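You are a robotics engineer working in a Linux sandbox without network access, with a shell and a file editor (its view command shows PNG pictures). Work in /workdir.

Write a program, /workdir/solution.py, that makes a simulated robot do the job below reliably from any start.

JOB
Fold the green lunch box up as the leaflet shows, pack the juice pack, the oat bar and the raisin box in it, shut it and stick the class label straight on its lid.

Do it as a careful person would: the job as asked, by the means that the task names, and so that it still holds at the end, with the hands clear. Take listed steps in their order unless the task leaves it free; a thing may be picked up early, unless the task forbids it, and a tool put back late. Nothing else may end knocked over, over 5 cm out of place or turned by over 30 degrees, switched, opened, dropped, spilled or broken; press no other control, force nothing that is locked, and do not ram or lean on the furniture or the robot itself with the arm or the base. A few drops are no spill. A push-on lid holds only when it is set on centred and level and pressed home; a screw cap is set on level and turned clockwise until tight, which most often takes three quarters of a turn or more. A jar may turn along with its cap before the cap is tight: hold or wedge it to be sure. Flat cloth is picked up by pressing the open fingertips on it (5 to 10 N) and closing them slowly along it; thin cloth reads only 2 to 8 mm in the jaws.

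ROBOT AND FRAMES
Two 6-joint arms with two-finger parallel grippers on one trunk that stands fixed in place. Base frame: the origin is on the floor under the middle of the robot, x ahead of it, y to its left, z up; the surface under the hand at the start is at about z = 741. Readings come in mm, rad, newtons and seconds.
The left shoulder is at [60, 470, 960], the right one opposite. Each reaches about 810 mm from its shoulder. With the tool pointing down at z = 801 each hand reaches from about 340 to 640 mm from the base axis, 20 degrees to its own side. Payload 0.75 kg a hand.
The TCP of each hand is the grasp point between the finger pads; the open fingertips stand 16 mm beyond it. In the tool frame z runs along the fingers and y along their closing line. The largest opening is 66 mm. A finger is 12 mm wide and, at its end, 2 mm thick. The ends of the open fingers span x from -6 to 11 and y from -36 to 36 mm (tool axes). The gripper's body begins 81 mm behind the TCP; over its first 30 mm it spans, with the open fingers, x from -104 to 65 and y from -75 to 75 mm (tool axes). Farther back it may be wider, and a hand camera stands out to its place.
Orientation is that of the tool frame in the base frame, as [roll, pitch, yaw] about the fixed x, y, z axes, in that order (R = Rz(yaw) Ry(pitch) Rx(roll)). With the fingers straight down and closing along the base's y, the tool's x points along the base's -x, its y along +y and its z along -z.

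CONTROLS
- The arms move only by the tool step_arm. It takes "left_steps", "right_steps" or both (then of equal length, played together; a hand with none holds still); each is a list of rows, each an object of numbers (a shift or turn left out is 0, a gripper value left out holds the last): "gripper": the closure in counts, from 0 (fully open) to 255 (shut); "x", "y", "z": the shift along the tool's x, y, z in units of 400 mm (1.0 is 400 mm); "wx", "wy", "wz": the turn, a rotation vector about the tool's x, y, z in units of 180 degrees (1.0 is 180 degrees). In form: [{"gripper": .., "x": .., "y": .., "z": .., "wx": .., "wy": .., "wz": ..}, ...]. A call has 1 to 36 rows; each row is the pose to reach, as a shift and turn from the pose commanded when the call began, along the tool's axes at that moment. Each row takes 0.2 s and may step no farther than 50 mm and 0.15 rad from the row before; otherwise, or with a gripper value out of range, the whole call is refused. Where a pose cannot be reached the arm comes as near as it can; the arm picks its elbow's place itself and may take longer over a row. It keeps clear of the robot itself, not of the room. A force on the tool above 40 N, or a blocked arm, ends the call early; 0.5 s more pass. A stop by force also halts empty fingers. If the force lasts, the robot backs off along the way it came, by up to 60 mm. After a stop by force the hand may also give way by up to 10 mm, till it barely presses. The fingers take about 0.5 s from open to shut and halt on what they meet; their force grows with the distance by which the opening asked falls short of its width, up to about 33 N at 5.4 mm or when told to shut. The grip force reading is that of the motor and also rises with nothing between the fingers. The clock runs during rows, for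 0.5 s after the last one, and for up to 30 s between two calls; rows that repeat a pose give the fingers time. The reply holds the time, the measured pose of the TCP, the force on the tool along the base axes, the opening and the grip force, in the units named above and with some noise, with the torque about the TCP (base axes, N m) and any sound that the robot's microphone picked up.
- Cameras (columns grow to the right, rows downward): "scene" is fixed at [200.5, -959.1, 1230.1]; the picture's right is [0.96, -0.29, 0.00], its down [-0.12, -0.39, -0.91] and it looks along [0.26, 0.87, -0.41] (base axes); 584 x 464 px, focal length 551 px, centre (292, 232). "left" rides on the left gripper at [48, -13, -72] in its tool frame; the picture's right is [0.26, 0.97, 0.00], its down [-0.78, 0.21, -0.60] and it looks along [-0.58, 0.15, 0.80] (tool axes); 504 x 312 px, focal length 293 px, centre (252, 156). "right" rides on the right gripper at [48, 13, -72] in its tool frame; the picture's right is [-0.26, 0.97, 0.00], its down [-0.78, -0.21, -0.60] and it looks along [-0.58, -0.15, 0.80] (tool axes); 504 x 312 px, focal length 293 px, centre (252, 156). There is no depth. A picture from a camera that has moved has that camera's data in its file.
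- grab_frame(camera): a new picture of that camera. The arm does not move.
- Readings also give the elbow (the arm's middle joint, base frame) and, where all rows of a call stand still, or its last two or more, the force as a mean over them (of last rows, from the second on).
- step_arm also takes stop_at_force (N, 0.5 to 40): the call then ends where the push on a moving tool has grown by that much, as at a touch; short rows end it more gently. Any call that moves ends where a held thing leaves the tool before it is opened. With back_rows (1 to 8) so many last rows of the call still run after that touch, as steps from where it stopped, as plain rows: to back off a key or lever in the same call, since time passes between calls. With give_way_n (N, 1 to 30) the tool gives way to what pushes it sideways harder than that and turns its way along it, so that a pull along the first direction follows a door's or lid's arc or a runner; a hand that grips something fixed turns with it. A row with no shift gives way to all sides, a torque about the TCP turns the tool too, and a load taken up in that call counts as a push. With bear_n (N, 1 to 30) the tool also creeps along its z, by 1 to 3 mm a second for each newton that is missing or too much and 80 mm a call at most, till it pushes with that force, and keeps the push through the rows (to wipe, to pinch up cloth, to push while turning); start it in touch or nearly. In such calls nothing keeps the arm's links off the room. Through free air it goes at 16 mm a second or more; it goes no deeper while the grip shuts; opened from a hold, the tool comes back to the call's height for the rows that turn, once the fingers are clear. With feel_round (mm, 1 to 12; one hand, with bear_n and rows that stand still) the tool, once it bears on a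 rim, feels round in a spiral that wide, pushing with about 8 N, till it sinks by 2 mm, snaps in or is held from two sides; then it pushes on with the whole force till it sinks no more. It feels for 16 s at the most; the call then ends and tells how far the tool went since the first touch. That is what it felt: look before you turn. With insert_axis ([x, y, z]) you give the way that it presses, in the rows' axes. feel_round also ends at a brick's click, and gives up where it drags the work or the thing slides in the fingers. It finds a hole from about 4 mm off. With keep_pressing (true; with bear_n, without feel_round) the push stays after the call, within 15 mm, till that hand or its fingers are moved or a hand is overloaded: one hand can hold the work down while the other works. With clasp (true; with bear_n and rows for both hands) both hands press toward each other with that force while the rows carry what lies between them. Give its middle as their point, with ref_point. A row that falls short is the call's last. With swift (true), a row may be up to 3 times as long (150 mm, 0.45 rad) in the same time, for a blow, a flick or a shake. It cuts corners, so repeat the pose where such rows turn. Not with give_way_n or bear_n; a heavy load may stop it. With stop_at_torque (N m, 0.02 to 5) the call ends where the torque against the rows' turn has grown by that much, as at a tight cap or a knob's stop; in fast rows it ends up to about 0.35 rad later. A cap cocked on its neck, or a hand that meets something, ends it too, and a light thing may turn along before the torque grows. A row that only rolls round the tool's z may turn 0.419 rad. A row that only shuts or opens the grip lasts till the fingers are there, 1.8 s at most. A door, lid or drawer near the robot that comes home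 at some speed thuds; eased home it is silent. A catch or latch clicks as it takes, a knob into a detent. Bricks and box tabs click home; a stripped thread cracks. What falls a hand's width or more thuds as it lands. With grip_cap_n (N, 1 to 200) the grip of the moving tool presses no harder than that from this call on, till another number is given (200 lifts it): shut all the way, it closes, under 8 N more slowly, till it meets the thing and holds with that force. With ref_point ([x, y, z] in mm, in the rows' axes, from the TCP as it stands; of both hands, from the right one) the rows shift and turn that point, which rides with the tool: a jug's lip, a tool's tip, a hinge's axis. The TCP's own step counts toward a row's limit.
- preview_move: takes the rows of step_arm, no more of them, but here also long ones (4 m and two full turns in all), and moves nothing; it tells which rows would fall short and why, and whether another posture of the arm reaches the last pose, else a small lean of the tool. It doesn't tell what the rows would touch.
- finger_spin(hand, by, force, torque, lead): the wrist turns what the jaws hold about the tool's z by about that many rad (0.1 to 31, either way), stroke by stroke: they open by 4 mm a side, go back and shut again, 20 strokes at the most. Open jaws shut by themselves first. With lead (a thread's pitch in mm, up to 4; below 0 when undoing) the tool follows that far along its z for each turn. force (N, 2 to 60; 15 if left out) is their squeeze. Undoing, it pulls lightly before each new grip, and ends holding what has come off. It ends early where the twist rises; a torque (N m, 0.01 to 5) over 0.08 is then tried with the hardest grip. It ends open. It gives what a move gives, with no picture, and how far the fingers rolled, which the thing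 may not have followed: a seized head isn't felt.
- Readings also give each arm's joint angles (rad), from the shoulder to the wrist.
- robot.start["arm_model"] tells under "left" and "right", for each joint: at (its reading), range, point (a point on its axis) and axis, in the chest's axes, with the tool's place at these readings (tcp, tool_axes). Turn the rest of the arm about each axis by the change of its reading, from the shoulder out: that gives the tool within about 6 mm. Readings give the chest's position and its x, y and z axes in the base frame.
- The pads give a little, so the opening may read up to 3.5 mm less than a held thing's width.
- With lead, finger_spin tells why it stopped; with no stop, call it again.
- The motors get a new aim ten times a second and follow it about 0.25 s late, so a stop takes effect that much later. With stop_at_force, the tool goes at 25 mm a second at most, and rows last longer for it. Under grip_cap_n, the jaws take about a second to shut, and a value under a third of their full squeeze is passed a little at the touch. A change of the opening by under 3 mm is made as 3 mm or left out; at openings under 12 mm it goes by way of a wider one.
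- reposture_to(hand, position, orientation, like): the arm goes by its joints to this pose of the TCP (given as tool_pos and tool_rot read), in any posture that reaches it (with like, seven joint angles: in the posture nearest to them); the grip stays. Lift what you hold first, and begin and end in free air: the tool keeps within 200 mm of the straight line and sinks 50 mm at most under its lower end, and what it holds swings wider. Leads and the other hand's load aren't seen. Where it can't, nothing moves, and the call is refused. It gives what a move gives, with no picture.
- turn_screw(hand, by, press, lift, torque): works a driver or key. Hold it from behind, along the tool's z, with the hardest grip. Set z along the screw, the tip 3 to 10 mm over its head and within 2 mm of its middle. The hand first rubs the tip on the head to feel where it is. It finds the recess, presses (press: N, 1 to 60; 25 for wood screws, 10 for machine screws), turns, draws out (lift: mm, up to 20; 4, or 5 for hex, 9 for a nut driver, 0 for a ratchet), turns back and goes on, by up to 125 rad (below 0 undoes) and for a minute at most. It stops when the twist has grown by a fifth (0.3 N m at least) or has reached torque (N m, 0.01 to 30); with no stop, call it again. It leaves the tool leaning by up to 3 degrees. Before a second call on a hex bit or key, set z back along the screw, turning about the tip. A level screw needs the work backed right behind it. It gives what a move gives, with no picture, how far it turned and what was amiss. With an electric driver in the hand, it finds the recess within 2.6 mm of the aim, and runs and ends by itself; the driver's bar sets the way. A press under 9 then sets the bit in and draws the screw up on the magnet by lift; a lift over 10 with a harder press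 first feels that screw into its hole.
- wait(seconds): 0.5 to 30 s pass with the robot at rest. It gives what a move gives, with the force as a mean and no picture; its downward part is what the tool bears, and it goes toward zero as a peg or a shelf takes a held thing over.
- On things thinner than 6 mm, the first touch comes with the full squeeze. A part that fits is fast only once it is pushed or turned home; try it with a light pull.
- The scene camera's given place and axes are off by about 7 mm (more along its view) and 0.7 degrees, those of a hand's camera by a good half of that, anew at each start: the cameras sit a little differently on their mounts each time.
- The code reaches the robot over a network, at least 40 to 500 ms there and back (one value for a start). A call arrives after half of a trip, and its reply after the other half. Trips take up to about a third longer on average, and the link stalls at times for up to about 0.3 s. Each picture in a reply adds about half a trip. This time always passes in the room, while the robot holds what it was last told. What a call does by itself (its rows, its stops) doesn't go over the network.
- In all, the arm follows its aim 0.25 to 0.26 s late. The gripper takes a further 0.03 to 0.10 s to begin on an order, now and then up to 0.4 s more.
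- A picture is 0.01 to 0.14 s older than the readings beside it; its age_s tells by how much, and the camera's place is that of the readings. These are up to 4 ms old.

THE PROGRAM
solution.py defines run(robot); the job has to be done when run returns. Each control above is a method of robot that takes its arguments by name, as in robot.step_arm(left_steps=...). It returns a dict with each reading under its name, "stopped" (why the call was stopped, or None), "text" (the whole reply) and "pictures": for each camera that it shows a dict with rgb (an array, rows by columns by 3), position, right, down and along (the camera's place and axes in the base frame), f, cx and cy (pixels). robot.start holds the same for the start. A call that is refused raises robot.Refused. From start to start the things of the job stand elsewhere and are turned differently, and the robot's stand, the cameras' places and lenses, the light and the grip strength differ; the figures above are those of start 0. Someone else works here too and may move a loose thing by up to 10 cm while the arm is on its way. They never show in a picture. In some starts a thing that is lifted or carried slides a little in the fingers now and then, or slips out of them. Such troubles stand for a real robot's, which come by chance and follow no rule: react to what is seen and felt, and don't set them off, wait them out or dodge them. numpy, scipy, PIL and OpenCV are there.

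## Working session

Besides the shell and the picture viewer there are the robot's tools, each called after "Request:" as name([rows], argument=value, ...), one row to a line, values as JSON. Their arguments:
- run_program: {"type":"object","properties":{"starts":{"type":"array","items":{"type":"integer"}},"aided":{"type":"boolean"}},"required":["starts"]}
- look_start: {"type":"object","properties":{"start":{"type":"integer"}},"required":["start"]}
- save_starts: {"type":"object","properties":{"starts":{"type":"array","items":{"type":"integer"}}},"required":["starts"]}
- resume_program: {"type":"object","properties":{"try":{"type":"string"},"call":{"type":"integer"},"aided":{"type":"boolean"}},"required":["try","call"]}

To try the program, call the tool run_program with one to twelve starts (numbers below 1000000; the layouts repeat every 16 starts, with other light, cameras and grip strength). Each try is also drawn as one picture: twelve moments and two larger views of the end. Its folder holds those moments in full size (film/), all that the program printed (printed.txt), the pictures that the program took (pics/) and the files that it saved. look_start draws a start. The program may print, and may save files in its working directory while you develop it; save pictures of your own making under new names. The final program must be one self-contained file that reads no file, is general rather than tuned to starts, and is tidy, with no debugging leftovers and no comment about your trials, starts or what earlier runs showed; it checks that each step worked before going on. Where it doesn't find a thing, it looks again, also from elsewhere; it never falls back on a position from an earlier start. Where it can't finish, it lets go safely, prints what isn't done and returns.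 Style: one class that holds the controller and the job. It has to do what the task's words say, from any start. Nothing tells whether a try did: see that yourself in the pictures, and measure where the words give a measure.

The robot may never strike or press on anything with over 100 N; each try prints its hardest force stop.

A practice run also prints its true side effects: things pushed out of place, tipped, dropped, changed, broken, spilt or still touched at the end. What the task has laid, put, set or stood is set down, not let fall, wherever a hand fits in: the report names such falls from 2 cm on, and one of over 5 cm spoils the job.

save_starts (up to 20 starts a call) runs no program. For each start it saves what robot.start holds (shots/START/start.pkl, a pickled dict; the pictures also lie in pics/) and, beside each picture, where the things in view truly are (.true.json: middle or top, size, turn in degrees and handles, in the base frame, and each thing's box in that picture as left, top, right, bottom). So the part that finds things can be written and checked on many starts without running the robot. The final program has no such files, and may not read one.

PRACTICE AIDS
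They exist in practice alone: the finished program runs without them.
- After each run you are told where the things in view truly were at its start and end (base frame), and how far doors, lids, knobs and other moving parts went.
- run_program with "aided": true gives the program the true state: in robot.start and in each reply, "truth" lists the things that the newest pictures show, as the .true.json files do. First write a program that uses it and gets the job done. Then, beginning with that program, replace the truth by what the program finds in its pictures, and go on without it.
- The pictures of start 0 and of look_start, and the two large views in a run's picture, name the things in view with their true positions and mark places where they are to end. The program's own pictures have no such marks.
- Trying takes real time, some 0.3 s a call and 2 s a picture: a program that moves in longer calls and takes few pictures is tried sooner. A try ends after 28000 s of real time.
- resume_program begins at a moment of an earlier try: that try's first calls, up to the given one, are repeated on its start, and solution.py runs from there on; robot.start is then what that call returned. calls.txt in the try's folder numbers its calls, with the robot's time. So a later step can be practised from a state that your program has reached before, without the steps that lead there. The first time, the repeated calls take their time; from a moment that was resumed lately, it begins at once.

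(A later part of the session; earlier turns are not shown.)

```bash
cd /workdir/dev && cat src/60_fold.py
```

```text
    # ---- Folding ----

    def across(self, name, along=0.0, flip=1, pitch=0.0, base=None):
        """Gives a maker of waypoints in the plane across a crease.

        Its point is (outward, upward) from the crease, and its lean is the direction from the
        fingertips to the wrist, counted like the crease's angle. Pitch leans the hand along the crease.
        """
        panel = self.panels[name]
        base = self.panel_poses()[panel.parent] if base is None else base
        plane = np.array([panel.out, Z])

        def waypoint(point, lean, opening, finger=0):
            back = polar(1, lean) @ plane
            origin = panel.pivot + along * panel.axis + point @ plane + 4.9 * abs(sin(pitch)) * back
            pose = frame(origin, -back * cos(pitch) - panel.axis * sin(pitch), flip * polar(1, lean + 90) @ plane)
            return self.at_tip(base @ pose, opening, finger * flip)
        return waypoint

    def carried_by(self, name):
        return [key for key, panel in self.panels.items() if self.panels[name].index in panel.chain]

    def pose_of(self, name, angles):
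        return self.panel_poses(self.bent(angles))[name]

    @staticmethod
    def spring_back(peak):
        """The angle that a crease keeps of the largest that it was bent to."""
        return 0.64 * peak - 7

    @staticmethod
    def there_and_back(pose, there, back):
        """The poses on the way through some key rows of numbers, and those on the way on through some more."""
        return [pose(*row) for row in through(*there)], [pose(*row) for row in through(there[-1], *back)]

    def grip_legs(self, name, edge, heading, flip, poses, back=(), slacks=(), axis=None, depth=17.0, opening=30.0):
        """Takes a panel by its faces at a point of its edge, with the wrist toward heading, and leads it through poses.

        With slack, the hand stays behind the panel by that angle about the axis, and only the outer fingertip pushes it.
        """
        grip = frame(vec(*edge, CARD / 2), -vec(*polar(1, heading), 0), flip * Z)
        first = poses[0] @ grip
        first[:3, 3] = apply(self.panel_poses()[name], grip[:3, 3])
        aside = first @ shift(-flip * np.clip((first[2, 3] - self.state[TABLE] - 12) / 2, 5, opening / 2) * Y)
        reach = min(depth, (aside[2, 3] - self.state[TABLE] - 4) / max(-first[2, 2], 0.01))
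        grip = grip @ shift(depth * Z)
        axis = self.panels[name].axis if axis is None else axis
        behind = shift(-CARD / 2 * Z) @ grip
        lead = [self.at_tip(pose @ turn(axis, -slack, behind[:3, 3]) @ behind, 4 + depth * sin(min(slack, 90)) + slack / 15, OUTER * flip)
                if slack else self.at_tip(pose @ grip, 0) for pose, slack in itertools.zip_longest(poses, slacks)]
        return dict(enter=[self.at_tip(aside @ shift(ahead * Z), wide, OUTER * flip)
                           for ahead, wide in ((-50, opening + 20), (-12, opening), (reach, opening))],
                    grip=[self.at_tip(blend(first @ shift(reach * Z), poses[0] @ grip, 0.7), 9), lead[0]],
                    lead=lead[1:],
                    ease=[self.at_tip(pose @ grip, 0) for pose in back],
                    leave=[self.at_tip([*poses, *back][-1] @ grip @ shift(-out * Z), wide)
                           for out, wide in ((0, 12), (0, 24), (depth + 12, 24), (depth + 55, OPEN))])

    def lead(self, legs, push=0.0, early=False, dwell=SETTING_TIME):
        """Runs the legs of a grip on a panel's faces, with a push (N) where it turns back. False if it did not get that far."""
        try:
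            self.move(legs['enter'], stride=12)
            self.move(legs['grip'], stride=8, dwell=2)
            if not self.holds_card():
                self.move(legs['enter'][::-1], stride=15)
                return False
            self.move(legs['lead'], push=push * early)
            self.press(legs['lead'][-1], push)
            self.wait(dwell)
            self.move(legs['ease'] + legs['leave'][:2], dwell=2)
            self.move(legs['leave'][2:], stride=20)
            return True
        except Setback:
            self.let_go()
            return False

    def bending(self, name, plan, variants, moving=None, push=0.0, early=False, **more):
        """The stroke that takes a panel so far over that it springs back to where it is wanted. The table flattens a wall's ears."""
        def act(legs, peak, **_):
            made = self.lead(legs, push, early)
            if made and peak > 120:
                self.state = self.bent(dict.fromkeys(self.ears_of(name), 0))
                self.doubt(self.ears_of(name))
            self.expect({name: self.spring_back(peak) if made else self.angle(name)})
        return Stroke(f'fold the {name}', plan, act, variants, moving or self.carried_by(name), **more)

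    def sliding(self, places):
        """Slides the box along places by its front wall."""
        now = self.angle('front')

        def plan(angles, x, lean, flip):
            poses = [self.pose_of('front', {'front': a}) for a in spread(*angles, 6)]
            poses += list(standing(places, self.state[TABLE]) @ inv(self.footing()) @ poses[-1])
            return self.grip_legs('front', (x, -112.7), lean - 90, flip, poses, depth=20 if self.packed else 24)

        def act(legs, **_):
            if self.lead(legs, dwell=0.5 if now > 80 else SETTING_TIME):
                self.state = self.placed(places[-1])
            self.expect({'front': max(now, 45)}, 25)

        angles = [(now, max(now, 87))] if now > 50 else [(max(now, 39), 90), (62, 90), (55, 60)] if now > 16 else ()
        variants = choices(angles=angles, x=(28, -28), lean=(0, 25, -25), flip=(1, -1))
        variants += [dict(variant, lean=variant['x']) for variant in choices(angles=angles, x=(45, -45), flip=(1, -1))]
        return self.moving_along(Stroke('slide the box', plan, act, variants if self.angle('lid') < 20 else []))

    def dragging(self, places):
        """Drags the box along places under the fingertips; it cannot be turned that way."""
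        spot = vec(0, 0, LID_TOP) if 'lid' in self.done else vec(0, 30 * (self.angle('back') < 40), CARD)

        def plan(pitch, heading):
            poses = standing(places, self.state[TABLE]) @ shift(spot) @ turn(Z, heading) @ frame(-pitch * X, vec(sin(pitch), 0, -cos(pitch)), Y)
            return dict(enter=[self.at_tip(shift(height * Z) @ poses[0], OPEN) for height in (80, 8, 1)],
                        lead=[self.at_tip(pose, OPEN) for pose in poses],
                        leave=[self.at_tip(shift(height * Z) @ poses[-1], OPEN) for height in (5, 90)])

        def act(legs, **_):
            self.move(legs['enter'], stride=15)
            height = 0
            for pose, opening in legs['lead'][:1] + legs['lead']:
                self.move([(shift(height * Z) @ pose, opening)], stride=15, push=11)
                height = np.clip(self.held_up((pose, opening)), -8, 12)
            self.move(legs['leave'])
            self.state = self.placed(places[-1])
            self.review(slide=20)

        variants = choices(pitch=(0,), heading=(90, -90)) + choices(pitch=(28,), heading=range(0, 360, 45))
        return self.moving_along(Stroke('drag the box', plan, act, variants if 'lid' in self.done or not self.packed else []))

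    def pinching(self, ear):
        """Bends a flat ear up: one finger pins the card behind the crease, the other lifts the edge."""
        dips = (2.6, 3.2, 2.0, 2.6, 3.8, 1.4)
        dip = dips[self.tries[f'lift the {ear}'] % len(dips)]
        panel = self.panels[ear]

        def plan(tilt, **place):
            at = self.across(ear, 78 * self.panels[panel.parent].out @ panel.axis, base=self.footing(), **place)
            lean, heel = 90 + max(self.angle(ear) - 16, -dip), vec(-10, CARD / 2)
            return dict(enter=[at(heel + polar(height, lean), lean, OPEN, INNER) for height in (75, 20, 7)],
                        touch=[at(heel + polar(1, lean), lean, OPEN, INNER)],
                        press=[at(heel, lean, OPEN, INNER)],
                        lift=[(at(heel, a, 60.8 - 0.08 * (a - 90), INNER)[0], 0) for a in spread(lean, 90 + tilt, 7.6)],
                        leave=[at(heel + (0, 3), 85 + tilt, 60, INNER), at(heel + (0, 6), 110, OPEN, INNER),
                               at(heel + (15, 0) + polar(80, 110), 110, OPEN, INNER)])

        def act(legs, **_):
            self.move(legs['enter'], stride=15)
            self.settle(legs['enter'][-1], 1.2)
            with contextlib.suppress(Setback):
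                self.move(legs['touch'], stride=4)
                self.move(legs['press'], dwell=2, push=18)
                self.move(legs['lift'][:1], stride=OPEN, dwell=3, push=18, grip_cap_n=9)
                self.move(legs['lift'][1:], swing=8, push=15)
                if self.width() > 45:
                    self.wait(SETTING_TIME / 2)
            self.insist(legs['leave'], grip_cap_n=FULL_GRIP)
            self.expect({ear: 28}, 25, slide=6)

        return Stroke(f'lift the {ear}', plan, act, choices(tilt=(52, 45), pitch=(0, 12, -12), flip=(1, -1)), [ear])

    def raising_front(self):
        def plan(peak, start, x, lean, flip):
            ways = self.there_and_back(lambda angle, height: shift(height * Z) @ self.pose_of('front', {'front': angle}),
                                       self.over_the_ear(self.ears_of('front')[0], max(self.angle('front'), start), peak), [(88, 0)])
            return self.grip_legs('front', (x, -112.7), lean - 90, flip, *ways)

        return self.bending('front', plan, choices(peak=(147, 140), start=(38, 62), x=(35, -35), lean=(0, 25, -25), flip=(1, -1)), push=20,
                            swept=self.sweep(self.carried_by('front'), [{'front': angle} for angle in range(40, 140, 15)]))

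    def turning_ear(self, name):
        """While the ear is turned, the far end of its wall is pressed on the table, so that the box does not turn along."""
        wall = self.panels[name].parent
        x, y = self.panels[name].out[0], self.panels[wall].out[1]

        def plan(peak, lean, flip):
            footing = self.footing()
            ways = self.there_and_back(
                lambda angle, upright, heel: footing @ turn(-x * Y, heel, 100 * x * X) @ inv(footing) @ self.pose_of(name, {name: angle, wall: upright}),
                [(self.angle(name), self.angle(wall), 0), (90, 80, 3), (peak, 80, 6)], [(95, 87, 2), (self.spring_back(peak), 84, 0)])
            edge = np.interp(lean, (0, 40), (131, 145)) * x, np.interp(lean, (0, 40), (103.5, 95.5)) * y
            return self.grip_legs(name, edge, y * (90 - x * lean), flip, *ways, depth=20)

        peaks, leans = ((142,), (10, 25, -5)) if wall == 'front' else ((130, 120, 110), (45, 43, 50))
        return self.bending(name, plan, choices(peak=peaks, lean=leans, flip=(1, -1)))

    def heeling(self, side):
        """Heels the tray over on the crease of a side wall, by the front ear, so that the table bends the crease."""
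        x, outer, ear = SIDES[side], self.panels[f'{side} outer'], f'{side} front ear'
        tilt = partial(turn, -outer.axis, about=outer.pivot)

        def plan(peak, lean, flip):
            footing, now = self.footing(), (self.angle('front'), self.angle(ear))
            ways = self.there_and_back(
                lambda wall, angle, heel: footing @ tilt(heel) @ inv(footing) @ self.pose_of(ear, {'front': wall, ear: angle}),
                [(*now, 0), (90, 90, 0), (90, 90, peak)], [(90, 90, 0), (85, now[1], 0)])
            return self.grip_legs(ear, (125 * x, -107), -90 - x * lean, flip, *ways, depth=32)

        tilts = [tilt(heel) for heel in range(11, 54, 7)]
        return self.bending(f'{side} outer', plan, choices(peak=(53,), lean=(0, -10), flip=(1, -1)), self.panels, push=8,
                            support=170 * x * X[None], swept=self.sweep(self.carried_by('back'), [{}], tilts + [tilt(58)]), tilts=tilts)

    def creasing(self, side):
        """Takes a side wall so deep that the fingers span its two upper creases, and bends the lowest one alone."""
        name = f'{side} outer'

        def plan(peak, **place):
            at, angle, rest = self.across(name, **place), self.angle(name), self.spring_back(peak) + 2
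            lean = max(angle + 3, 28)

            def under(depth, gap):
                return at(np.maximum(polar(123, angle) - polar(depth, lean) - polar(gap, lean + 90), 1), lean, OPEN, OUTER)

            def holding(angle, opening=0, radius=45):
                return at(polar(radius, angle), angle, opening)

            return dict(enter=[under(-45, 8), under(-8, 14), under(78, np.clip(angle - 15, 5, 14))],
                        grip=[holding(lean + 7, 6), holding(lean + 7)],
                        lead=[holding(a) for a in spread(lean + 7, peak, 6)],
                        ease=[holding(a) for a in spread(peak, rest, 6)],
                        leave=[holding(rest, 14), holding(rest, 36), holding(rest, 36, 135), holding(rest, OPEN, 175)])

        x = SIDES[side]
        return self.bending(name, plan, choices(peak=(94,), along=(6 * x,), pitch=(0, 10 * x), flip=(1, -1)))

    def rolling(self, side):
        """Curls a side wall up by its edge, pushes it down inside with one fingertip, and squeezes and leans it into its slots.

        On the way the push passes from the outer fingertip to the inner one. Meanwhile the jaws move alone and drag the box inward,
        which keeps the wall up.
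        """
        names = [f'{side} {part}' for part in ('outer', 'top', 'inner')]
        x, inner = SIDES[side], names[-1]

        def plan(pitch, flip):
            keys = np.vstack([through((66, 4, 4, 0), (88, 17, 15, 0), (85, 38, 17, 0)),
                              (86, 44, 19, 8.5), (86, 50, 21, 17), through((86, 56, 23, 25), (87, 54, 36, 100), spacing=25)])
            legs = self.grip_legs(inner, (221 * x, 0), 90 - x * (90 + pitch), flip,
                                  [self.pose_of(inner, dict(zip(names, key))) for key in keys], slacks=keys[:, 3], depth=27)
            del legs['leave']
            at = self.across(names[0], 0, flip, x * pitch, self.footing())
            low = self.across(names[0], 6 * x, flip, x * (pitch + 4), self.footing())

            def pushing(slope, out):
                tip = vec(-4, 63.5) + polar(out, 180 + slope)
                return at(tip, 88, 4 - tip[0], INNER)

            return dict(legs, swap=[at(vec(-33, 64), 77, 7, OUTER), at(vec(-40, 63.5), 102, 7, INNER), at(vec(-40, 63), 102, 62, INNER),
                                    at(vec(-40, 59), 84, 62, INNER), at(vec(-40, 52), 86, 62, INNER)],
                        push=[pushing(22, 40), pushing(40, 44), pushing(55, 46)],
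                        rock=[at(vec(-3.4, 18), lean, 0) for lean in (106, 90)],
                        squeeze=[at(vec(-3.4, 18), 90, 0)],
                        regrip=[low(vec(-4, 16), 90, opening) for opening in (14, 0)],
                        lean=[(low(vec(-8, 16), 90 + lean, 8 + 40 * sin(lean), INNER)[0], 0) for lean in np.arange(4, 37, 3.5)],
                        leave=[low(vec(4, height), 90, OPEN, OUTER) for height in (22, 110)])

        def act(legs, **_):
            clicks = self.clicks
            try:
                self.roll(legs)
            except Setback:
                self.let_go()
            if self.clicks < clicks + 2:
                self.review(dict(zip(names, (95, 85, 125))), slide=20)
            if self.clicks >= clicks + 2 or self.clicks > clicks and self.angle(names[0]) > 84:
                self.done.add(side)
                self.state = self.bent(self.locked_creases())
                free = ~np.isin(range(STATES), [self.panels[name].index for name in self.locked_creases()])
                self.covariance = self.covariance * np.outer(free, free) + np.diag(~free)
                self.review(slide=15)

        return Stroke(f'lock the {side} wall', plan, act, choices(pitch=(22, 26), flip=(x, -x)), names + ['front'],
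                      after=self.righting() if self.angle('back') < 82 and not self.locked_creases() else None)

    def roll(self, legs):
        """Runs the legs that roll a side wall in, till both of its tabs have clicked."""
        clicks, held = self.clicks, sum(opening == 0 for _, opening in legs['lead'])
        self.move(legs['enter'], stride=12)
        self.move(legs['grip'], stride=8, dwell=2)
        if not self.holds_card():
            raise Setback('the fingers missed the wall')
        self.move(legs['lead'][:held])
        self.insist(legs['lead'][held - 1:held + 3], push=8, dwell=1)
        self.bear_down(legs['lead'][held + 3:] + legs['swap'] + legs['push'], 14, stride=3.5, swing=5, dwell=1)
        self.insist(legs['squeeze'], stride=8, dwell=3, push=10)
        for push in (10, 16, 22, 22):
            if self.width() > 10:
                self.insist(legs['rock'], swing=2, dwell=5, push=push)
        for _ in range(4 * (6 < self.width() < 10)):
            self.insist(legs['regrip'], dwell=2)
            self.insist(legs['regrip'][-1:], dwell=3, push=20)
            for i, (pose, _) in enumerate(legs['lean']):
                latched = self.clicks >= clicks + 2
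                self.insist([(pose, 0)], swing=0.1, push=21 + 1.2 * i)
                if latched:
                    break
            if self.clicks >= clicks + 2:
                self.insist([(pose, self.width() + 20)], dwell=3, push=self.push / 2)
                break
            self.insist(legs['lean'][::-1] + legs['regrip'][-1:], swing=1, push=10)
        self.insist(legs['leave'])

    def holds_card(self):
        return 1.0 < self.width() < 5.0

    def locked_creases(self):
        """The creases that the locked walls hold fast, with their angles."""
        return {f'{side} {part}' if part in SIDE_PANELS else part: angle for side in self.done & set(SIDES) for part, angle in LOCKED.items()}

    def tray_strokes(self):
        """The strokes that can come next in folding the tray."""
        if self.angle('back') < 40:
            return self.long_wall_strokes()
        strokes = []
        for side in SIDES:
            ears = [name for name in (f'{side} front ear', f'{side} back ear') if self.angle(name) < 52]
            if ears:
                strokes += map(self.turning_ear, ears)
            elif self.angle(f'{side} outer') < 33:
                strokes.append(self.heeling(side) if self.angle(f'{side} outer') < 15 else self.creasing(side))
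        return strokes or [self.rolling(side) for side in SIDES if side not in self.done]

    def sweep(self, names, angles, poses=(np.eye(4),)):
        """Points (in the box frame) that these panels pass, with the creases at each of the angles and the box at each of the poses."""
        others = set(self.panels) - set(names)
        points = apply(inv(self.footing()), np.vstack([self.cloud(self.box_bodies(self.bent(some), others)) for some in angles]))
        return thinned(np.vstack([apply(pose, points) for pose in poses]), 16)

    def recover(self, setback):
        """Sets down what the hand still holds, frees the fingers, and looks at the box anew."""
        if self.load and not isinstance(setback, Slipped):
            with contextlib.suppress(Setback):
                self.perform(self.load.put_back(), may_shift=False)
        self.let_go()
        self.review(slide=20)

    def raising_by(self, ear, peaks):
        """The crease of a long wall is too stiff to be pinched up, so the wall is led by an ear."""
        wall = self.panels[ear].parent
        x, y = self.panels[ear].out[0], self.panels[wall].out[1]
        other, = set(self.ears_of(wall)) - {ear}

        def pose(start, angle, height):
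            bends = max(self.angle(ear), 64 - 1.2 * start), 5, -12
            return shift(height * Z) @ self.pose_of(ear, {wall: angle, ear: np.interp(angle, (start, 90, 145), bends)})

        def plan(peak, lean, flip):
            start = max(self.angle(wall) + 3, 18)
            ways = self.there_and_back(partial(pose, start), self.over_the_ear(other, start, peak), [(self.spring_back(peak), 0)])
            edge = np.interp(lean, (42, 85), (133, 146)) * x, np.interp(lean, (42, 85), (102, 86)) * y
            return self.grip_legs(ear, edge, y * (90 - x * lean), flip, *ways, depth=22)

        leans, push = ((35, 42), 18) if peaks[0] > 90 else ((35, 60, 85), 4)
        return self.bending(wall, plan, choices(peak=peaks, lean=leans, flip=(1, -1)), push=push,
                            swept=self.sweep(self.carried_by(wall), [{wall: angle} for angle in range(8, peaks[0] - 5, 6)]))

    def righting(self):
        """Sets the back wall upright by an ear. While it leans out, its ears stand too high for the side walls to close over them."""
        def plan(side, lean, flip):
            x, name = SIDES[side], f'{side} back ear'
            ways = self.there_and_back(lambda back, ear: self.pose_of(name, {'back': back, name: ear}),
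                                       [(self.angle('back'), max(self.angle(name), 78)), (92, 95)], [(86, 85)])
            return self.grip_legs(name, (132 * x, 103), 90 - x * lean, flip, *ways, depth=16)

        def act(legs, **_):
            self.lead(legs, push=3)
            self.expect({'back': 82}, 15)

        return Stroke('right the back wall', plan, act, choices(lean=(32, 45, 22), side=list(SIDES), flip=(1, -1)),
                      [f'{side} {part}' for side in SIDES for part in ('back ear', 'inner')])

    def ears_of(self, wall):
        """The ears of a wall, the more bent one first."""
        return sorted((name for name in self.panels if name.endswith(f'{wall} ear')), key=self.angle, reverse=True)

    def over_the_ear(self, ear, start, peak):
        """A wall's angles and heights: an ear that is bent inward props it up till it leans far enough to flatten the ear."""
        return [(start, 0)] + [(95, 0), (128, 31 * sin(max(self.angle(ear), 0)))] * (peak > 128) + [(peak, 0)]

    def long_wall_strokes(self):
        """The front wall is at first raised only so far that the box can be slid and turned by it."""
        wall = 'front' if self.angle('front') < 72 else 'back'
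        ears = self.ears_of(wall)
        if 19 < self.angle('front') < 72:
            return [self.raising_front() if self.angle(ears[0]) < 40 else self.raising_by(ears[0], (145, 142))]
        leading = {ear: self.raising_by(ear, (65,) if wall == 'front' else (145, 142)) for ear in ears}
        lifted = [ear for ear in ears if self.angle(ear) + self.angle(wall) > 25]
        flat = [ear for ear in ears if ear not in lifted and (wall == 'front' or self.angle(ear) > self.angle(ears[0]) - 6)]
        return [leading[ear] for ear in lifted] + [self.pinching(ear) for ear in sorted(flat, key=lambda ear: not self.choose(leading[ear]))]
```

```bash
cd /workdir/dev && cat > /tmp/mw.py <<'E'
def chart(self,strokes,margin=10,turn=0,span=14):
    room = self.cloud(self.room_bodies() + [(self.pedestal, shift(place)) for place in SHOULDER.values()])
    state, distance = self.state, self.room_map(room[cKDTree(self.cloud(self.box_bodies())).query(room)[0] > 20])
    turns=36; n=2*span+1
    cells = corners(range(2 * span + 1), range(2 * span + 1), range(turns))
    places = state[PLACE] + (cells - (span, span, 0)) * (20, 20, 10)
    moves = standing(places, state[TABLE]) @ inv(self.footing())
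    leeway = np.minimum(distance(moves, thinned(self.cloud(self.box_bodies()), 18)), self.overlap(moves @ self.footing(), self.panels['floor'].body.corners) + 30)
    here = (cells == (span, span, 0)).all(1)
    print('leeway here',leeway[here])
    free = leeway >= min(leeway[here][0], margin)
    cells, places, moves, here, cramp = cells[free], places[free], moves[free], here[free], np.maximum(40 - leeway[free], 0)
    graph, layers = self.slide_graph(cells, moves, cramp, distance)
    count, (cost, previous) = len(cells), dijkstra(graph, True, here.argmax(), True)
    rooms = np.array([self.room_for(stroke, moves, distance) for stroke in strokes]).max(0)
    G=np.full((n,n),' '); A=np.full((n,n),' ')
    for c,k,r in zip(np.int32(cells),cost,rooms):
        ch='.+o#'[int(np.isfinite(k))+2*(r>.05)]
        if c[2]==turn: G[n-1-c[0],n-1-c[1]]=ch
        if ' .+o#'.index(ch)>' .+o#'.index(A[n-1-c[0],n-1-c[1]]): A[n-1-c[0],n-1-c[1]]=ch
    G[span,span]='X'
    print('\n'.join(''.join(a)+'|'+''.join(b) for a,b in zip(G,A) if (b!=' ').any()))
    print(len(layers))
E
cat > /tmp/t.py <<'E'
exec(open('/workdir/dev/core.py').read()); exec(open('/tmp/mw.py').read())
ims=[]
for i in (8,26):
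    j=mockat(i); ims.append(plan_view(j))
    print(i,j.state[:4],{n:round(j.angle(n)) for n in j.panels if n!='floor' and abs(j.angle(n))>3},j.workers)
    st=j.tray_strokes(); print([s.name for s in st])
    for s in st: why(j,s)
    chart(j,st)
sheet(ims,2)
E
python3 /tmp/t.py
```

```text
8 [329.  329.  741.5 -36. ] {'right front ear': 28} ['left']
['fold the front', 'lift the left front ear']
65 35 1 left 1 room 0.10 j1 {} clear 5
65 35 1 left -1 room -0.23 j4 {} clear 5
65 35 -1 left 1 room 0.10 j1 {} clear 5
65 35 -1 left -1 room -0.22 j4 {} clear 5
65 60 1 left 1 room -0.26 j4 {} clear 17
65 60 -1 left 1 room -0.26 j4 {} clear -17
52 0 1 left 1 room 0.01 j2 {'plate': -12, 'ped': -5} clear 15
52 0 -1 left 1 room 0.01 j2 {'plate': -12, 'ped': -5} clear 15
52 12 1 left 1 room 0.09 j2 {'plate': -13, 'ped': -5} clear 11
52 12 1 left -1 room 0.03 j3 {'plate': -13, 'ped': -5} clear 11
45 0 1 left 1 room 0.01 j2 {'plate': -12, 'ped': -5} clear 22
52 12 -1 left 1 room 0.09 j2 {'plate': -13, 'ped': -5} clear 11
52 12 -1 left -1 room 0.02 j3 {'plate': -13, 'ped': -5} clear 11
52 -12 1 left 1 room 0.17 j2 {'plate': -15, 'ped': 8} clear 11
52 -12 1 left -1 room -0.13 j3 {'plate': -15, 'ped': 8} clear 11
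45 0 -1 left 1 room 0.01 j2 {'plate': -12, 'ped': -5} clear 22
45 12 1 left 1 room 0.09 j2 {'plate': -13, 'ped': -5} clear 19
45 12 1 left -1 room 0.04 j3 {'plate': -13, 'ped': -5} clear 19
52 -12 -1 left 1 room 0.17 j2 {'plate': -15, 'ped': 8} clear 11
52 -12 -1 left -1 room -0.12 j3 {'plate': -15, 'ped': 8} clear 11
45 12 -1 left 1 room 0.09 j2 {'plate': -13, 'ped': -5} clear 19
45 12 -1 left -1 room 0.03 j3 {'plate': -13, 'ped': -5} clear 19
45 -12 1 left 1 room 0.17 j2 {'plate': -15, 'ped': 8} clear 19
45 -12 1 left -1 room -0.12 j3 {'plate': -15, 'ped': 8} clear 19
45 -12 -1 left 1 room 0.17 j2 {'plate': -15, 'ped': 8} clear 19
45 -12 -1 left -1 room -0.11 j3 {'plate': -15, 'ped': 8} clear 19
leeway here [17.89]
                             |            ..ooo            
                             |          .    o             
                             |          ......o            
                             |          .....oo.           
                             |         ......ooo           
                             |         .oooooooo           
                             |         ooooooooo           
                             |        .ooooooooo           
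                             |        .oooooooooo          
                             |       .oooooooooo           
                             |       .oooooooooo           
               +             |       .ooooooooo            
               +             |       .ooooooooo            
               +             |       .oooooooo             
              X+             |       .oooooooo             
              +              |      ..oooooooo             
             +               |      ooooooooo              
                             |      .ooooooo               
                             |       o ooo                 
                             |         o                   
19
26 [325.  194.  733.5 -68. ] {'front': 35, 'right front ear': 28} ['left', 'right']
['fold the front']
147 38 35 0 1 left 1 room 0.24 j1 {'plate': -23} clear 7
147 38 35 0 -1 right 1 room -0.28 j1 {'plate': -23} clear 19
147 38 35 25 1 left 1 room 0.02 j1 {'plate': -27} clear -2
147 38 -35 0 1 left 1 room 0.36 j1 {'plate': -22} clear 7
147 62 35 0 1 left 1 room 0.24 j1 {'plate': -16} clear 7
147 62 35 0 1 right 1 room -0.28 j1 {'plate': -16} clear -8
140 38 35 0 1 left 1 room 0.33 j1 {'plate': -23} clear 18
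147 38 35 25 -1 right 1 room -0.30 j1 {'plate': -24} clear 8
147 38 35 -25 1 left 1 room -0.08 j1 {'plate': -27} clear -2
147 38 -35 0 -1 right 1 room -0.29 j1 {'plate': -20} clear 19
147 38 -35 25 1 left 1 room 0.21 j1 {'plate': -28} clear -2
147 62 35 0 -1 right 1 room -0.28 j1 {'plate': -16} clear 29
147 62 35 25 1 left 1 room 0.02 j1 {'plate': -15} clear -2
147 62 -35 0 1 left 1 room 0.36 j1 {'plate': -15} clear 7
147 62 -35 0 1 right 1 room -0.27 j1 {'plate': -15} clear -10
140 38 35 0 -1 right 1 room -0.25 j1 {'plate': -23} clear 19
140 38 35 25 1 left 1 room 0.11 j1 {'plate': -27} clear 9
140 38 -35 0 1 left 1 room 0.44 j1 {'plate': -22} clear 19
140 62 35 0 1 left 1 room 0.33 j1 {'plate': -16} clear 18
140 62 35 0 1 right 1 room -0.25 j1 {'plate': -16} clear -5
147 38 -35 25 -1 right 1 room -0.29 j1 {'plate': -25} clear 8
147 62 35 25 -1 right 1 room -0.30 j1 {'plate': -14} clear 14
147 62 35 -25 1 left 1 room -0.08 j1 {'plate': -15} clear -2
147 62 -35 0 -1 right 1 room -0.27 j1 {'plate': -16} clear 30
147 62 -35 25 1 left 1 room 0.21 j1 {'plate': -16} clear -2
147 62 -35 25 1 right 1 room -0.29 j1 {'plate': -16} clear 8
140 38 35 25 -1 right 1 room -0.27 j1 {'plate': -24} clear 8
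140 38 35 -25 1 left 1 room -0.08 j1 {'plate': -27} clear 8
140 38 -35 0 -1 right 1 room -0.29 j1 {'plate': -20} clear 19
140 38 -35 25 1 left 1 room 0.29 j1 {'plate': -28} clear 9
140 62 35 0 -1 right 1 room -0.25 j1 {'plate': -16} clear 29
140 62 35 25 1 left 1 room 0.11 j1 {'plate': -15} clear 10
140 62 35 25 1 right 1 room -0.27 j1 {'plate': -15} clear 11
140 62 -35 0 1 left 1 room 0.44 j1 {'plate': -15} clear 20
140 62 -35 0 1 right 1 room -0.25 j1 {'plate': -15} clear -4
147 62 -35 25 -1 right 1 room -0.29 j1 {'plate': -16} clear 21
140 38 -35 25 -1 right 1 room -0.27 j1 {'plate': -25} clear 8
140 38 -35 -25 1 right 1 room -0.29 j1 {'plate': -22} clear -13
140 62 35 25 -1 right 1 room -0.27 j1 {'plate': -14} clear 18
140 62 35 -25 1 left 1 room -0.08 j1 {'plate': -15} clear 11
140 62 35 -25 1 right 1 room -0.26 j4 {'plate': -16} clear -13
leeway here [17.89]
                             |             ........      ..
                             |             ................
                             |             .......o....o...
                             |             .......ooooooooo
                             |             ...ooooooooooooo
                             |             oooooooooooooooo
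                             |           .ooooooooooooooooo
                             |           oooooooooooooooooo
              +              |           .ooooooooooooooooo
              X+++++++++++++ |          .oooooooooooooooooo
                  ++    ++ + |          .oooooooooooo.+oooo
                             |          .ooooooooooo.....oo
                             |            ....ooo..........
                             |             ................
                             |             .............   
182
```

View /tmp/m.png

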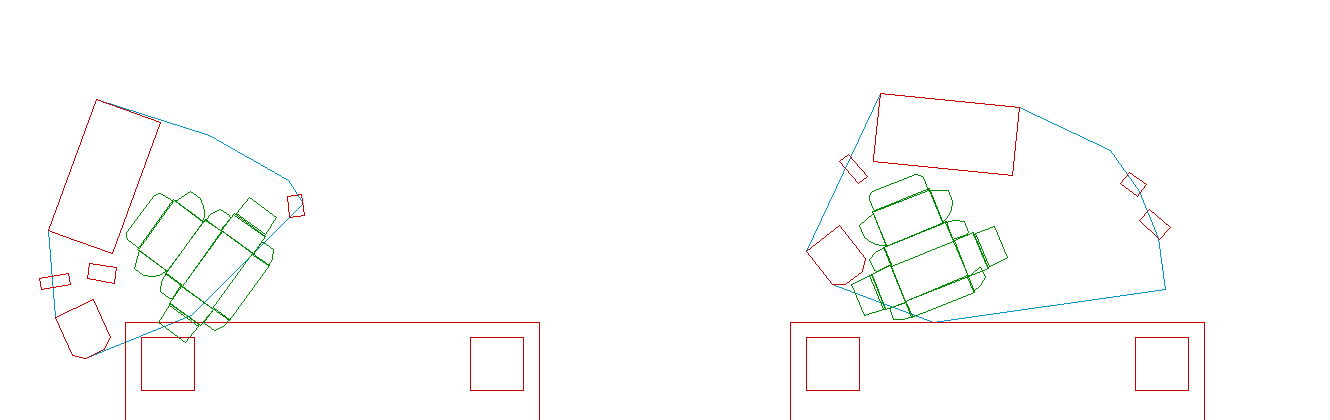

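```bash
cd /workdir/dev && cat src/50_survey.py
```

```text
    # ---- Finding the things ----

    def wake(self):
        """Raises both hands; this also tells exactly what pose they are commanded to."""
        for hand in HANDS:
            self.reposture(hand, self.read_joints(hand) - vec(0, 0.15, 0, 0, 0, 0))

    def calibrate(self, hand):
        """Looks at the blank from many postures, which shows the arm's joint offsets."""
        home, seen = bearing(SHOULDER[hand] - self.state[:3]), 0
        for spot, side, rise, distance, roll in (((0, 50), 0, 65, 330, 0), ((-120, 0), 70, 45, 200, -1.2), ((-90, 140), 160, 65, 180, -2.6),
                                                 ((110, 110), 0, 80, 170, -2.6), ((130, -50), -90, 45, 180, 0), ((-110, -80), -70, 45, 170, 1.4),
                                                 ((120, 60), 90, 70, 170, 2.6), ((-120, 70), 0, 50, 170, 1.2)):
            toward = vec(cos(home + side) * cos(rise), sin(home + side) * cos(rise), sin(rise))
            with contextlib.suppress(Setback):
                view = self.look(apply(self.footing(), vec(*spot, 0)), toward, distance, hand=hand, roll=roll)
                seen += self.observe([view], scales=(8, 5, 2.5, 1, 1)) or not seen and self.find_box([view, self.snap('scene')])
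        if seen < 4:
            raise Setback('the blank cannot be made out')

    def coverage(self, view, sums, points, poses):
        """For each pose of the points, the votes within their outline; sums holds the votes added up along each row."""
        pixels = np.float32(self.project(view, points @ poses[:, :3, :3].transpose(0, 2, 1) + poses[:, None, :3, 3]) + (0.5, 1))
        top, bottom = np.clip([pixels[..., 1].min(1), pixels[..., 1].max(1)], 0, len(sums) - 1)
        rows = np.linspace(top, bottom, 129)[1::2]
        (x0, y0), (x1, y1) = (pixels[:, ends].T[:, :, None] for ends in np.triu_indices(len(points), 1))
        share = (rows - y0) / np.where(y0 == y1, 1e-6, y1 - y0)
        columns, crossed = np.clip(x0 + share * (x1 - x0), 0, sums.shape[1] - 1), np.abs(share - 0.5) <= 0.5
        right = columns.max(0, where=crossed, initial=0)
        left = np.minimum(columns.min(0, where=crossed, initial=np.inf), right)
        return (self.sample(sums, np.dstack([right, rows])) - self.sample(sums, np.dstack([left, rows]))).mean(0) * (bottom - top)

    def locate(self, clues, guess, spans):
        """The level pose near a guess (x, y, yaw, z) that covers most votes, and their sum. A clue is (view, votes, points)."""
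        clues = [(view, np.cumsum(np.pad(np.float32(votes), 1), axis=1), points) for view, votes, points in clues]
        best = np.array([guess], float)
        for count, narrowing in [(1200, 1)] + [(200, 0.25 * 0.7 ** i) for i in range(12)]:
            trials = best[self.random.integers(len(best), size=count)] + narrowing * self.random.uniform(-1, 1, (count, 4)) * spans
            poses = standing(trials, trials[:, 3])
            scores = sum(self.coverage(*clue, poses) for clue in clues)
            best = trials[np.argsort(-scores)[:20]]
        return poses[scores.argmax()], scores.max()

    def blobs(self, view, mask, height):
        """The patches of a mask that lie near the robot if they are at this height: place, area and pixels, the largest first."""
        _, marks, sizes, middles = cv2.connectedComponentsWithStats(np.uint8(mask))
        found = []
        for i in 1 + np.flatnonzero(sizes[1:, 4] > 8):
            place, right, below = self.on_level(view, middles[i] + [(0, 0), (1, 0), (0, 1)], height)
            if min(norm(place - shoulder) for shoulder in SHOULDER.values()) < 900:
                found.append(SimpleNamespace(place=place, area=sizes[i, 4] * norm(np.cross(right - place, below - place)), mask=marks == i))
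        return sorted(found, key=lambda blob: -blob.area)

    def in_sight(self, view, height, without=()):
        """The pixels in which nothing known hides this level."""
        rows, columns = view.card.shape
        pixels = np.dstack(np.meshgrid(np.arange(1.5, columns, 4), np.arange(1.5, rows, 4)))
        points = self.on_level(view, pixels, height).reshape(-1, 3)
        covered = self.screened(view, points, without=without) | self.hidden(self.eye(view)[0][:3, 3], points, self.box_bodies(), 3)
        return cv2.resize(np.uint8(covered.reshape(pixels.shape[:2])), (columns, rows), interpolation=cv2.INTER_NEAREST) == 0

    @staticmethod
    def standing_out(image, size):
        """Votes for what is brighter than its surroundings."""
        level = np.log(image + 10)
        return np.clip((level - cv2.GaussianBlur(level, (0, 0), size)) / 0.15, -1, 1)

    def find_leaflet(self, view):
        """Seeks a large bright board with green pictures on it."""
        paper, seen = self.wiped(view.rgb.mean(2), 31), self.in_sight(view, self.state[TABLE], self.things)
        pictures = view.card * seen * (paper > np.percentile(paper, 70))
        if (pictures > 0.2).sum() < 100:
            return False
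        level = np.median(paper[pictures > 0.2])
        votes = self.standing_out(paper, 6) + 3 * pictures + np.clip(4 * (paper / level - 0.8), -1, 0) - 0.05
        clues = [(view, np.where(seen, votes, np.where(view.vote > 0, -3, -0.2)), LEAFLET)]
        pose, _ = max((self.locate(clues, (*(self.state[:2] + polar(350, a)), a, self.state[TABLE]), (130, 130, 45, 0))
                       for a in range(-120, 121, 30)), key=lambda fit: fit[1])
        self.things['leaflet'] = SimpleNamespace(body=solid(np.vstack([LEAFLET - 8 * X, LEAFLET * (1.2, 1, 0)]) * (1, 1.02, 1), 14), pose=pose)
        return True

    @staticmethod
    def wiped(image, size):
        """The image with dark print up to this size wiped off it."""
        return cv2.morphologyEx(image, cv2.MORPH_CLOSE, cv2.getStructuringElement(cv2.MORPH_ELLIPSE, [int(size / 2) * 2 + 1] * 2))

    @staticmethod
    def nearest_hand(place):
        return min(HANDS, key=lambda hand: norm(place - SHOULDER[hand]))

    def find(self, view, name, near, reach):
        """Notes where the view shows a thing, if it does. Less of it need show where it is known to be."""
        likeness, pose = self.glimpse(view, name, near, reach)
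        known = name in self.things and norm((self.things[name].pose - pose)[:2, 3]) < 8
        if likeness < (0.4 if known else 0.62) or name == 'feeder' and norm(pose[:2, 3] - self.state[:2]) < 80:
            return False
        if name in FOOD:
            self.things[name] = SimpleNamespace(body=block(FOOD[name]), pose=shift(-FOOD[name][2] / 2 * Z) @ pose)
        else:
            self.things[name] = SimpleNamespace(body=solid(np.vstack([FEEDER, LABEL])), pose=pose)
        return True

    def seek(self, name):
        """Looks for a thing with a hand camera: where it was, where a picture hints at it, and then farther and farther round."""
        places = [self.under(self.things[name].pose)] if name in self.things else []
        places.append(self.under(self.glimpse(self.snap('scene'), name, self.middle, 550)[1]))
        round_about = [self.middle + (*polar(radius, a), 0) for radius, step in ((220, 60), (400, 24)) for a in range(0, 360, step)]
        places += sorted((place for place in round_about if self.gap(self.room_bodies(FOOD), place[None] + 70 * Z) > 20),
                         key=lambda place: norm(place - places[0]))
        tried = []
        while places and len(tried) < 30:
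            place = places.pop(0)
            with contextlib.suppress(Setback):
                view = self.look(place + 40 * Z, Z, 290, hand=self.nearest_hand(place))
                tried.append(place)
                self.things.pop(name, None)
                if self.find(view, name, place, 70):
                    return
                likeness, pose = self.glimpse(view, name, place, 300)
                if likeness > 0.4 and norm(tried - self.under(pose), axis=1).min() > 50:
                    places.insert(0, self.under(pose))
        raise Setback(f'the {name} is not to be seen')

    def survey(self):
        """Finds all things, and takes the table to be the area that they span."""
        self.wake()
        view = self.snap('scene')
        self.find_box([view])
        self.find_leaflet(view)
        for hand in HANDS:
            self.park(hand)
        view = self.snap('scene')
        self.find_box([view])
        self.find_leaflet(view)
        self.middle = self.state[:3].copy()
        self.seek('feeder')
        for name in FOOD:
            self.find(view, name, self.middle, 550)
        self.workers = [hand for hand in HANDS if norm(self.middle - SHOULDER[hand]) < 830]
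        for hand in self.workers:
            self.calibrate(hand)
        self.find_leaflet(view)
        self.middle = self.state[:3].copy()
        for name in [*FOOD, 'feeder']:
            self.seek(name)
        self.widen_table(np.vstack([apply(pose, body.corners) for body, pose in self.room_bodies()[1:] + self.box_bodies()[:1]]))

    @staticmethod
    def painted(name, xs, ys, flank):
        """A thing's print on a grid, with the side that shows beside it as far as flank."""
        ground, top, *details = [(*patch, ORIGIN) for patch in PRINTS[name]]
        sides = [(*top[:3], 0.7 * vec(*top[3]), share * flank) for share in (1, 0.5)]
        image = np.zeros((len(ys), len(xs), 3)) + ground[3]
        for half, low, high, colour, (x, y, _) in sides + [top] + details:
            inside = np.minimum.outer(np.minimum(ys - y - low, high - ys + y), half - np.abs(xs - x))
            image += np.clip(inside / max(xs[1] - xs[0], 3) + 0.5, 0, 1)[..., None] * (colour - image)
        return np.float32(image)

    def match_print(self, view, name, top, reach, step):
        """The best likeness of a thing's print within reach of a pose of its top, without turning it, and the pose there."""
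        half, low, high, _ = PRINTS[name][0]
        xs, ys, margin = np.arange(-half, half, step), np.arange(low, high, step), int(reach / step)
        eye = apply(inv(top), self.eye(view)[0][:3, 3])
        cells = corners((0, 20), (0, 20), (0,))
        warp = cv2.getPerspectiveTransform(np.float32(self.project(view, apply(top, cells * step + (-half, low, 0)))),
                                           np.float32(cells[:, :2] + margin))
        images = (cv2.warpPerspective(view.rgb, warp, (len(xs) + 2 * margin, len(ys) + 2 * margin)),
                  self.painted(name, xs, ys, FOOD.get(name, ORIGIN)[2] * eye / eye[2]))
        images = [cv2.transform(image, np.eye(3) - (1 if name in FOOD else 0.85) / 3) for image in images]
        strength = cv2.matchTemplate(*images, cv2.TM_CCOEFF) / cv2.matchTemplate(images[1], images[1], cv2.TM_CCOEFF)
        likeness = cv2.matchTemplate(*images, cv2.TM_CCOEFF_NORMED) * np.abs(strength) / np.hypot(strength, 0.1)
        _, best, _, place = cv2.minMaxLoc(likeness)
        return best, top @ shift(step * vec(place[0] - margin, place[1] - margin, 0))

    def glimpse(self, view, name, near, reach):
        """The likeness and the pose of the top of what looks most like a thing, standing on the level of near and within reach of it."""
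        top = shift(near + HEIGHTS[name] * Z)
        for span, step, yaws in ((reach, 3, np.arange(0, 360, 12)), (12, 1, np.arange(-8, 9, 2)), (2, 0.5, np.arange(-1, 1.1, 0.5))):
            likeness, top = max((self.match_print(view, name, top @ turn(Z, yaw), span, step) for yaw in yaws), key=lambda fit: fit[0])
        return likeness, top

    def under(self, pose):
        """The place on the table under a pose."""
        return np.r_[pose[:2, 3], self.state[TABLE]]

    def find_box(self, views):
        """Tries the box at every turn on the largest green patch of the first view."""
        for blob in self.blobs(views[0], views[0].vote > 0, self.state[TABLE])[:1]:
            self.loosen(slide=60, bend=0)
            guesses = []
            for yaw in range(0, 360, 40):
                self.state = self.search(views, self.placed((*blob.place[:2], yaw)), 200, np.arange(-15, 16, 10))
                guesses.append(self.fit(views, self.state, (8, 5, 2.5), self.panels)[0])
            self.state = self.placed(max(guesses, key=lambda guess: self.likeness(views, guess))[PLACE])
        return self.observe(views)
```

View /workdir/shots/8/pics/000_scene.png

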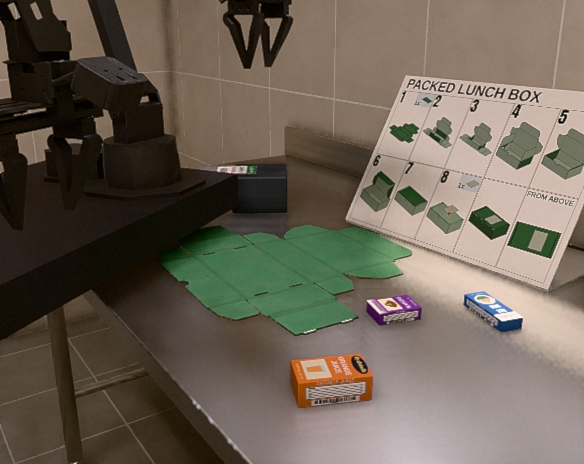

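```bash
cd /workdir/dev && python3 ed.py room_for moving_along widen_table make_room joint_room && cat > /tmp/t.py <<'E'
exec(open('/workdir/dev/core.py').read()); exec(open('/tmp/mw.py').read())
j=mockat(8); s0=j.state.copy()
print(truth(8).keys()); print([ (k,v) for k,v in truth(8).items() if 'leaf' in k]); print(j.things['leaflet'].pose)
for dx in range(60,-31,-10):
    row=''
    for dy in range(70,-41,-10):
        j.state=s0.copy(); j.state[:2]+=(dx,dy)
        st=j.tray_strokes()[0]
        g=j.gap(j.room_bodies()[1:],j.cloud(j.box_bodies()))
        sw=j.gap(j.room_bodies(), apply(j.footing(), st.swept))
        r=max(j.joint_room(j.inverse('left',j.course(st.plan(**v))[0],1)) for v in st.variants)
        row+='%3.0f/%3.0f/%3.0f '%(g,sw,100*r)
    print('%4d'%dx,row)
E
python3 /tmp/t.py
```

```text
    def room_for(self, stroke, moves, distance):
        """The joint room that a stroke has after each move of the box; none where the box bars the way to what must be fetched for it."""
        room = np.max([room for room, _ in self.scope(stroke, moves, distance)], 0) if stroke.subject == 'box' else np.ones(len(moves))
        fetching = stroke.after and stroke.after.subject != 'box' and self.choose(stroke.after._replace(moving=self.panels))
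        if fetching:
            _, hand, q, variant = fetching
            qs = self.inverse(hand, self.course(stroke.after.plan(**variant))[0], np.sign(q[4]))
            way = self.room_map(self.cloud([body for q in qs for body in self.arm_bodies(hand, q)]))
            room *= way(moves, thinned(self.cloud(self.box_bodies()), 18)) > 15
        return room.clip(0, 0.25)

    def moving_along(self, stroke):
        """A stroke that takes the whole box along need keep clear of it only as the hand goes in."""
        panels = self.cloud(self.box_bodies())
        variants = [variant for variant in stroke.variants
                    if all(self.gap(self.hand_bodies('left', pose), panels) > 1 for pose, _ in stroke.plan(**variant)['enter'])]
        return stroke._replace(variants=variants, moving=self.panels)

    def widen_table(self, points):
        self.on_table += list(points)
        self.table = ConvexHull(np.array(self.on_table)[:, :2]).equations - (0, 0, 25)

    def make_room(self):
        """Feels how far the table goes on beyond the food, and sets the food down there."""
        ways = {name: self.things[name].pose[:3, 3] - self.middle for name in FOOD if name in self.things}
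        if ways and not self.tries['feel the table']:
            for aside in (0, 14, -14, 28, -28):
                any(self.feel_table(self.middle + (*polar(reach, bearing(sum(ways.values())) + aside), 0)) for reach in (620, 540))
        for name in sorted(ways, key=lambda name: -norm(ways[name])):
            self.tries[f'clear the {name} away'] += name not in self.done
            if name not in self.done and self.tries[f'clear the {name} away'] < 5:
                self.set_aside(name, may_shift=False)
            self.done.add(name)
        self.done.add('room')

    @staticmethod
    def joint_room(qs):
        """How far (rad) a run of postures keeps from the joints' ends, from a straight wrist and from a jump."""
        room = np.minimum(np.minimum(qs - JOINT_LOW, JOINT_HIGH - qs), np.abs(qs[..., 4:5]) - 0.2).min((-2, -1))
        return np.minimum(room, 0.8 - np.abs(np.diff(qs, axis=-2)).max((-2, -1), initial=0))

dict_keys(['green lunch box', 'juice pack', 'green lunch box inside', 'oat bar', 'raisin box', 'class label', 'green lunch box right front ear', 'green lunch box back wall', 'green lunch box left back ear', 'green lunch box front wall', 'green lunch box left outer wall', 'green lunch box lid', 'green lunch box right back ear', 'green lunch box right outer wall', 'green lunch box left wall top', 'green lunch box left front ear'])
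[]
[[  0.34  -0.94   0.   564.96]
 [  0.94   0.34   0.   567.48]
 [  0.     0.     1.   741.5 ]
 [  0.     0.     0.     1.  ]]
  60  -1/ 30/ 20   0/ 30/ 17   0/ 30/ 14   0/ 30/ 10   0/ 30/  4   0/ 30/ -7   0/ 30/-22   0/ 30/-22   6/ 30/-23  11/ 30/-26   1/ 27/-26   0/ 24/-29 
  50  -0/ 26/ 22   0/ 26/ 19   0/ 26/ 17   0/ 26/ 13   0/ 26/  9   0/ 26/  3   0/ 26/-11   1/ 26/-22   9/ 26/-22  12/ 26/-23   2/ 26/-26   0/ 26/-25 
  40  -0/ 20/ 24   0/ 20/ 21   0/ 20/ 19   0/ 20/ 16   0/ 20/ 12   0/ 20/  8   0/ 20/  2   4/ 20/-22  12/ 20/-22  13/ 20/-22   3/ 20/-26   0/ 20/-26 
  30   0/ 10/ 26   0/ 10/ 23   0/ 10/ 21   0/ 10/ 18   0/ 10/ 15   0/ 10/ 11   0/ 10/  6   7/ 10/  1  15/ 10/-22  14/ 10/-22   4/ 10/-23   0/ 10/-26 
  20   0/  8/ 28   0/  8/ 25   0/  8/ 23   0/  8/ 20   0/  8/ 17   0/  8/ 14   2/  8/  9  10/  8/  5  18/  8/ -1  15/  8/-22   5/  8/-22   0/  8/-23 
  10   0/  3/ 29   0/  3/ 27   0/  3/ 25   0/  3/ 22   0/  3/ 19   0/  3/ 16   5/  3/ 12  13/  3/  8  21/  3/  2  16/  3/ -5   6/  3/-22   0/  3/-23 
   0   0/ -7/ 31   0/ -7/ 29   0/ -7/ 26   0/ -7/ 24   0/ -7/ 21   0/ -7/ 18   8/ -7/ 15  16/ -7/ 10  24/ -7/  6  17/ -7/ -0   7/ -7/-17   0/ -7/-22 
 -10   0/ -7/ 33   0/ -7/ 30   0/ -7/ 28   0/ -7/ 26   0/ -7/ 23   2/ -7/ 20  11/ -7/ 17  19/ -7/ 13  28/ -7/  9  18/ -7/  3   9/ -7/ -4   4/ -7/-22 
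 -20   0/-12/ 34   0/-12/ 32   0/-12/ 30   0/-12/ 27   0/-12/ 25   5/-12/ 22  14/-12/ 19  22/-12/ 15  29/-12/ 11  19/-12/  6  15/-12/  0  11/-12/ -8 
 -30   0/-13/ 35   0/-13/ 33   0/-13/ 31   0/-13/ 29   0/-13/ 26   8/-13/ 24  17/-13/ 21  25/-13/ 17  30/-13/ 13  26/-13/  9  22/-13/  3  17/-13/ -3 
```

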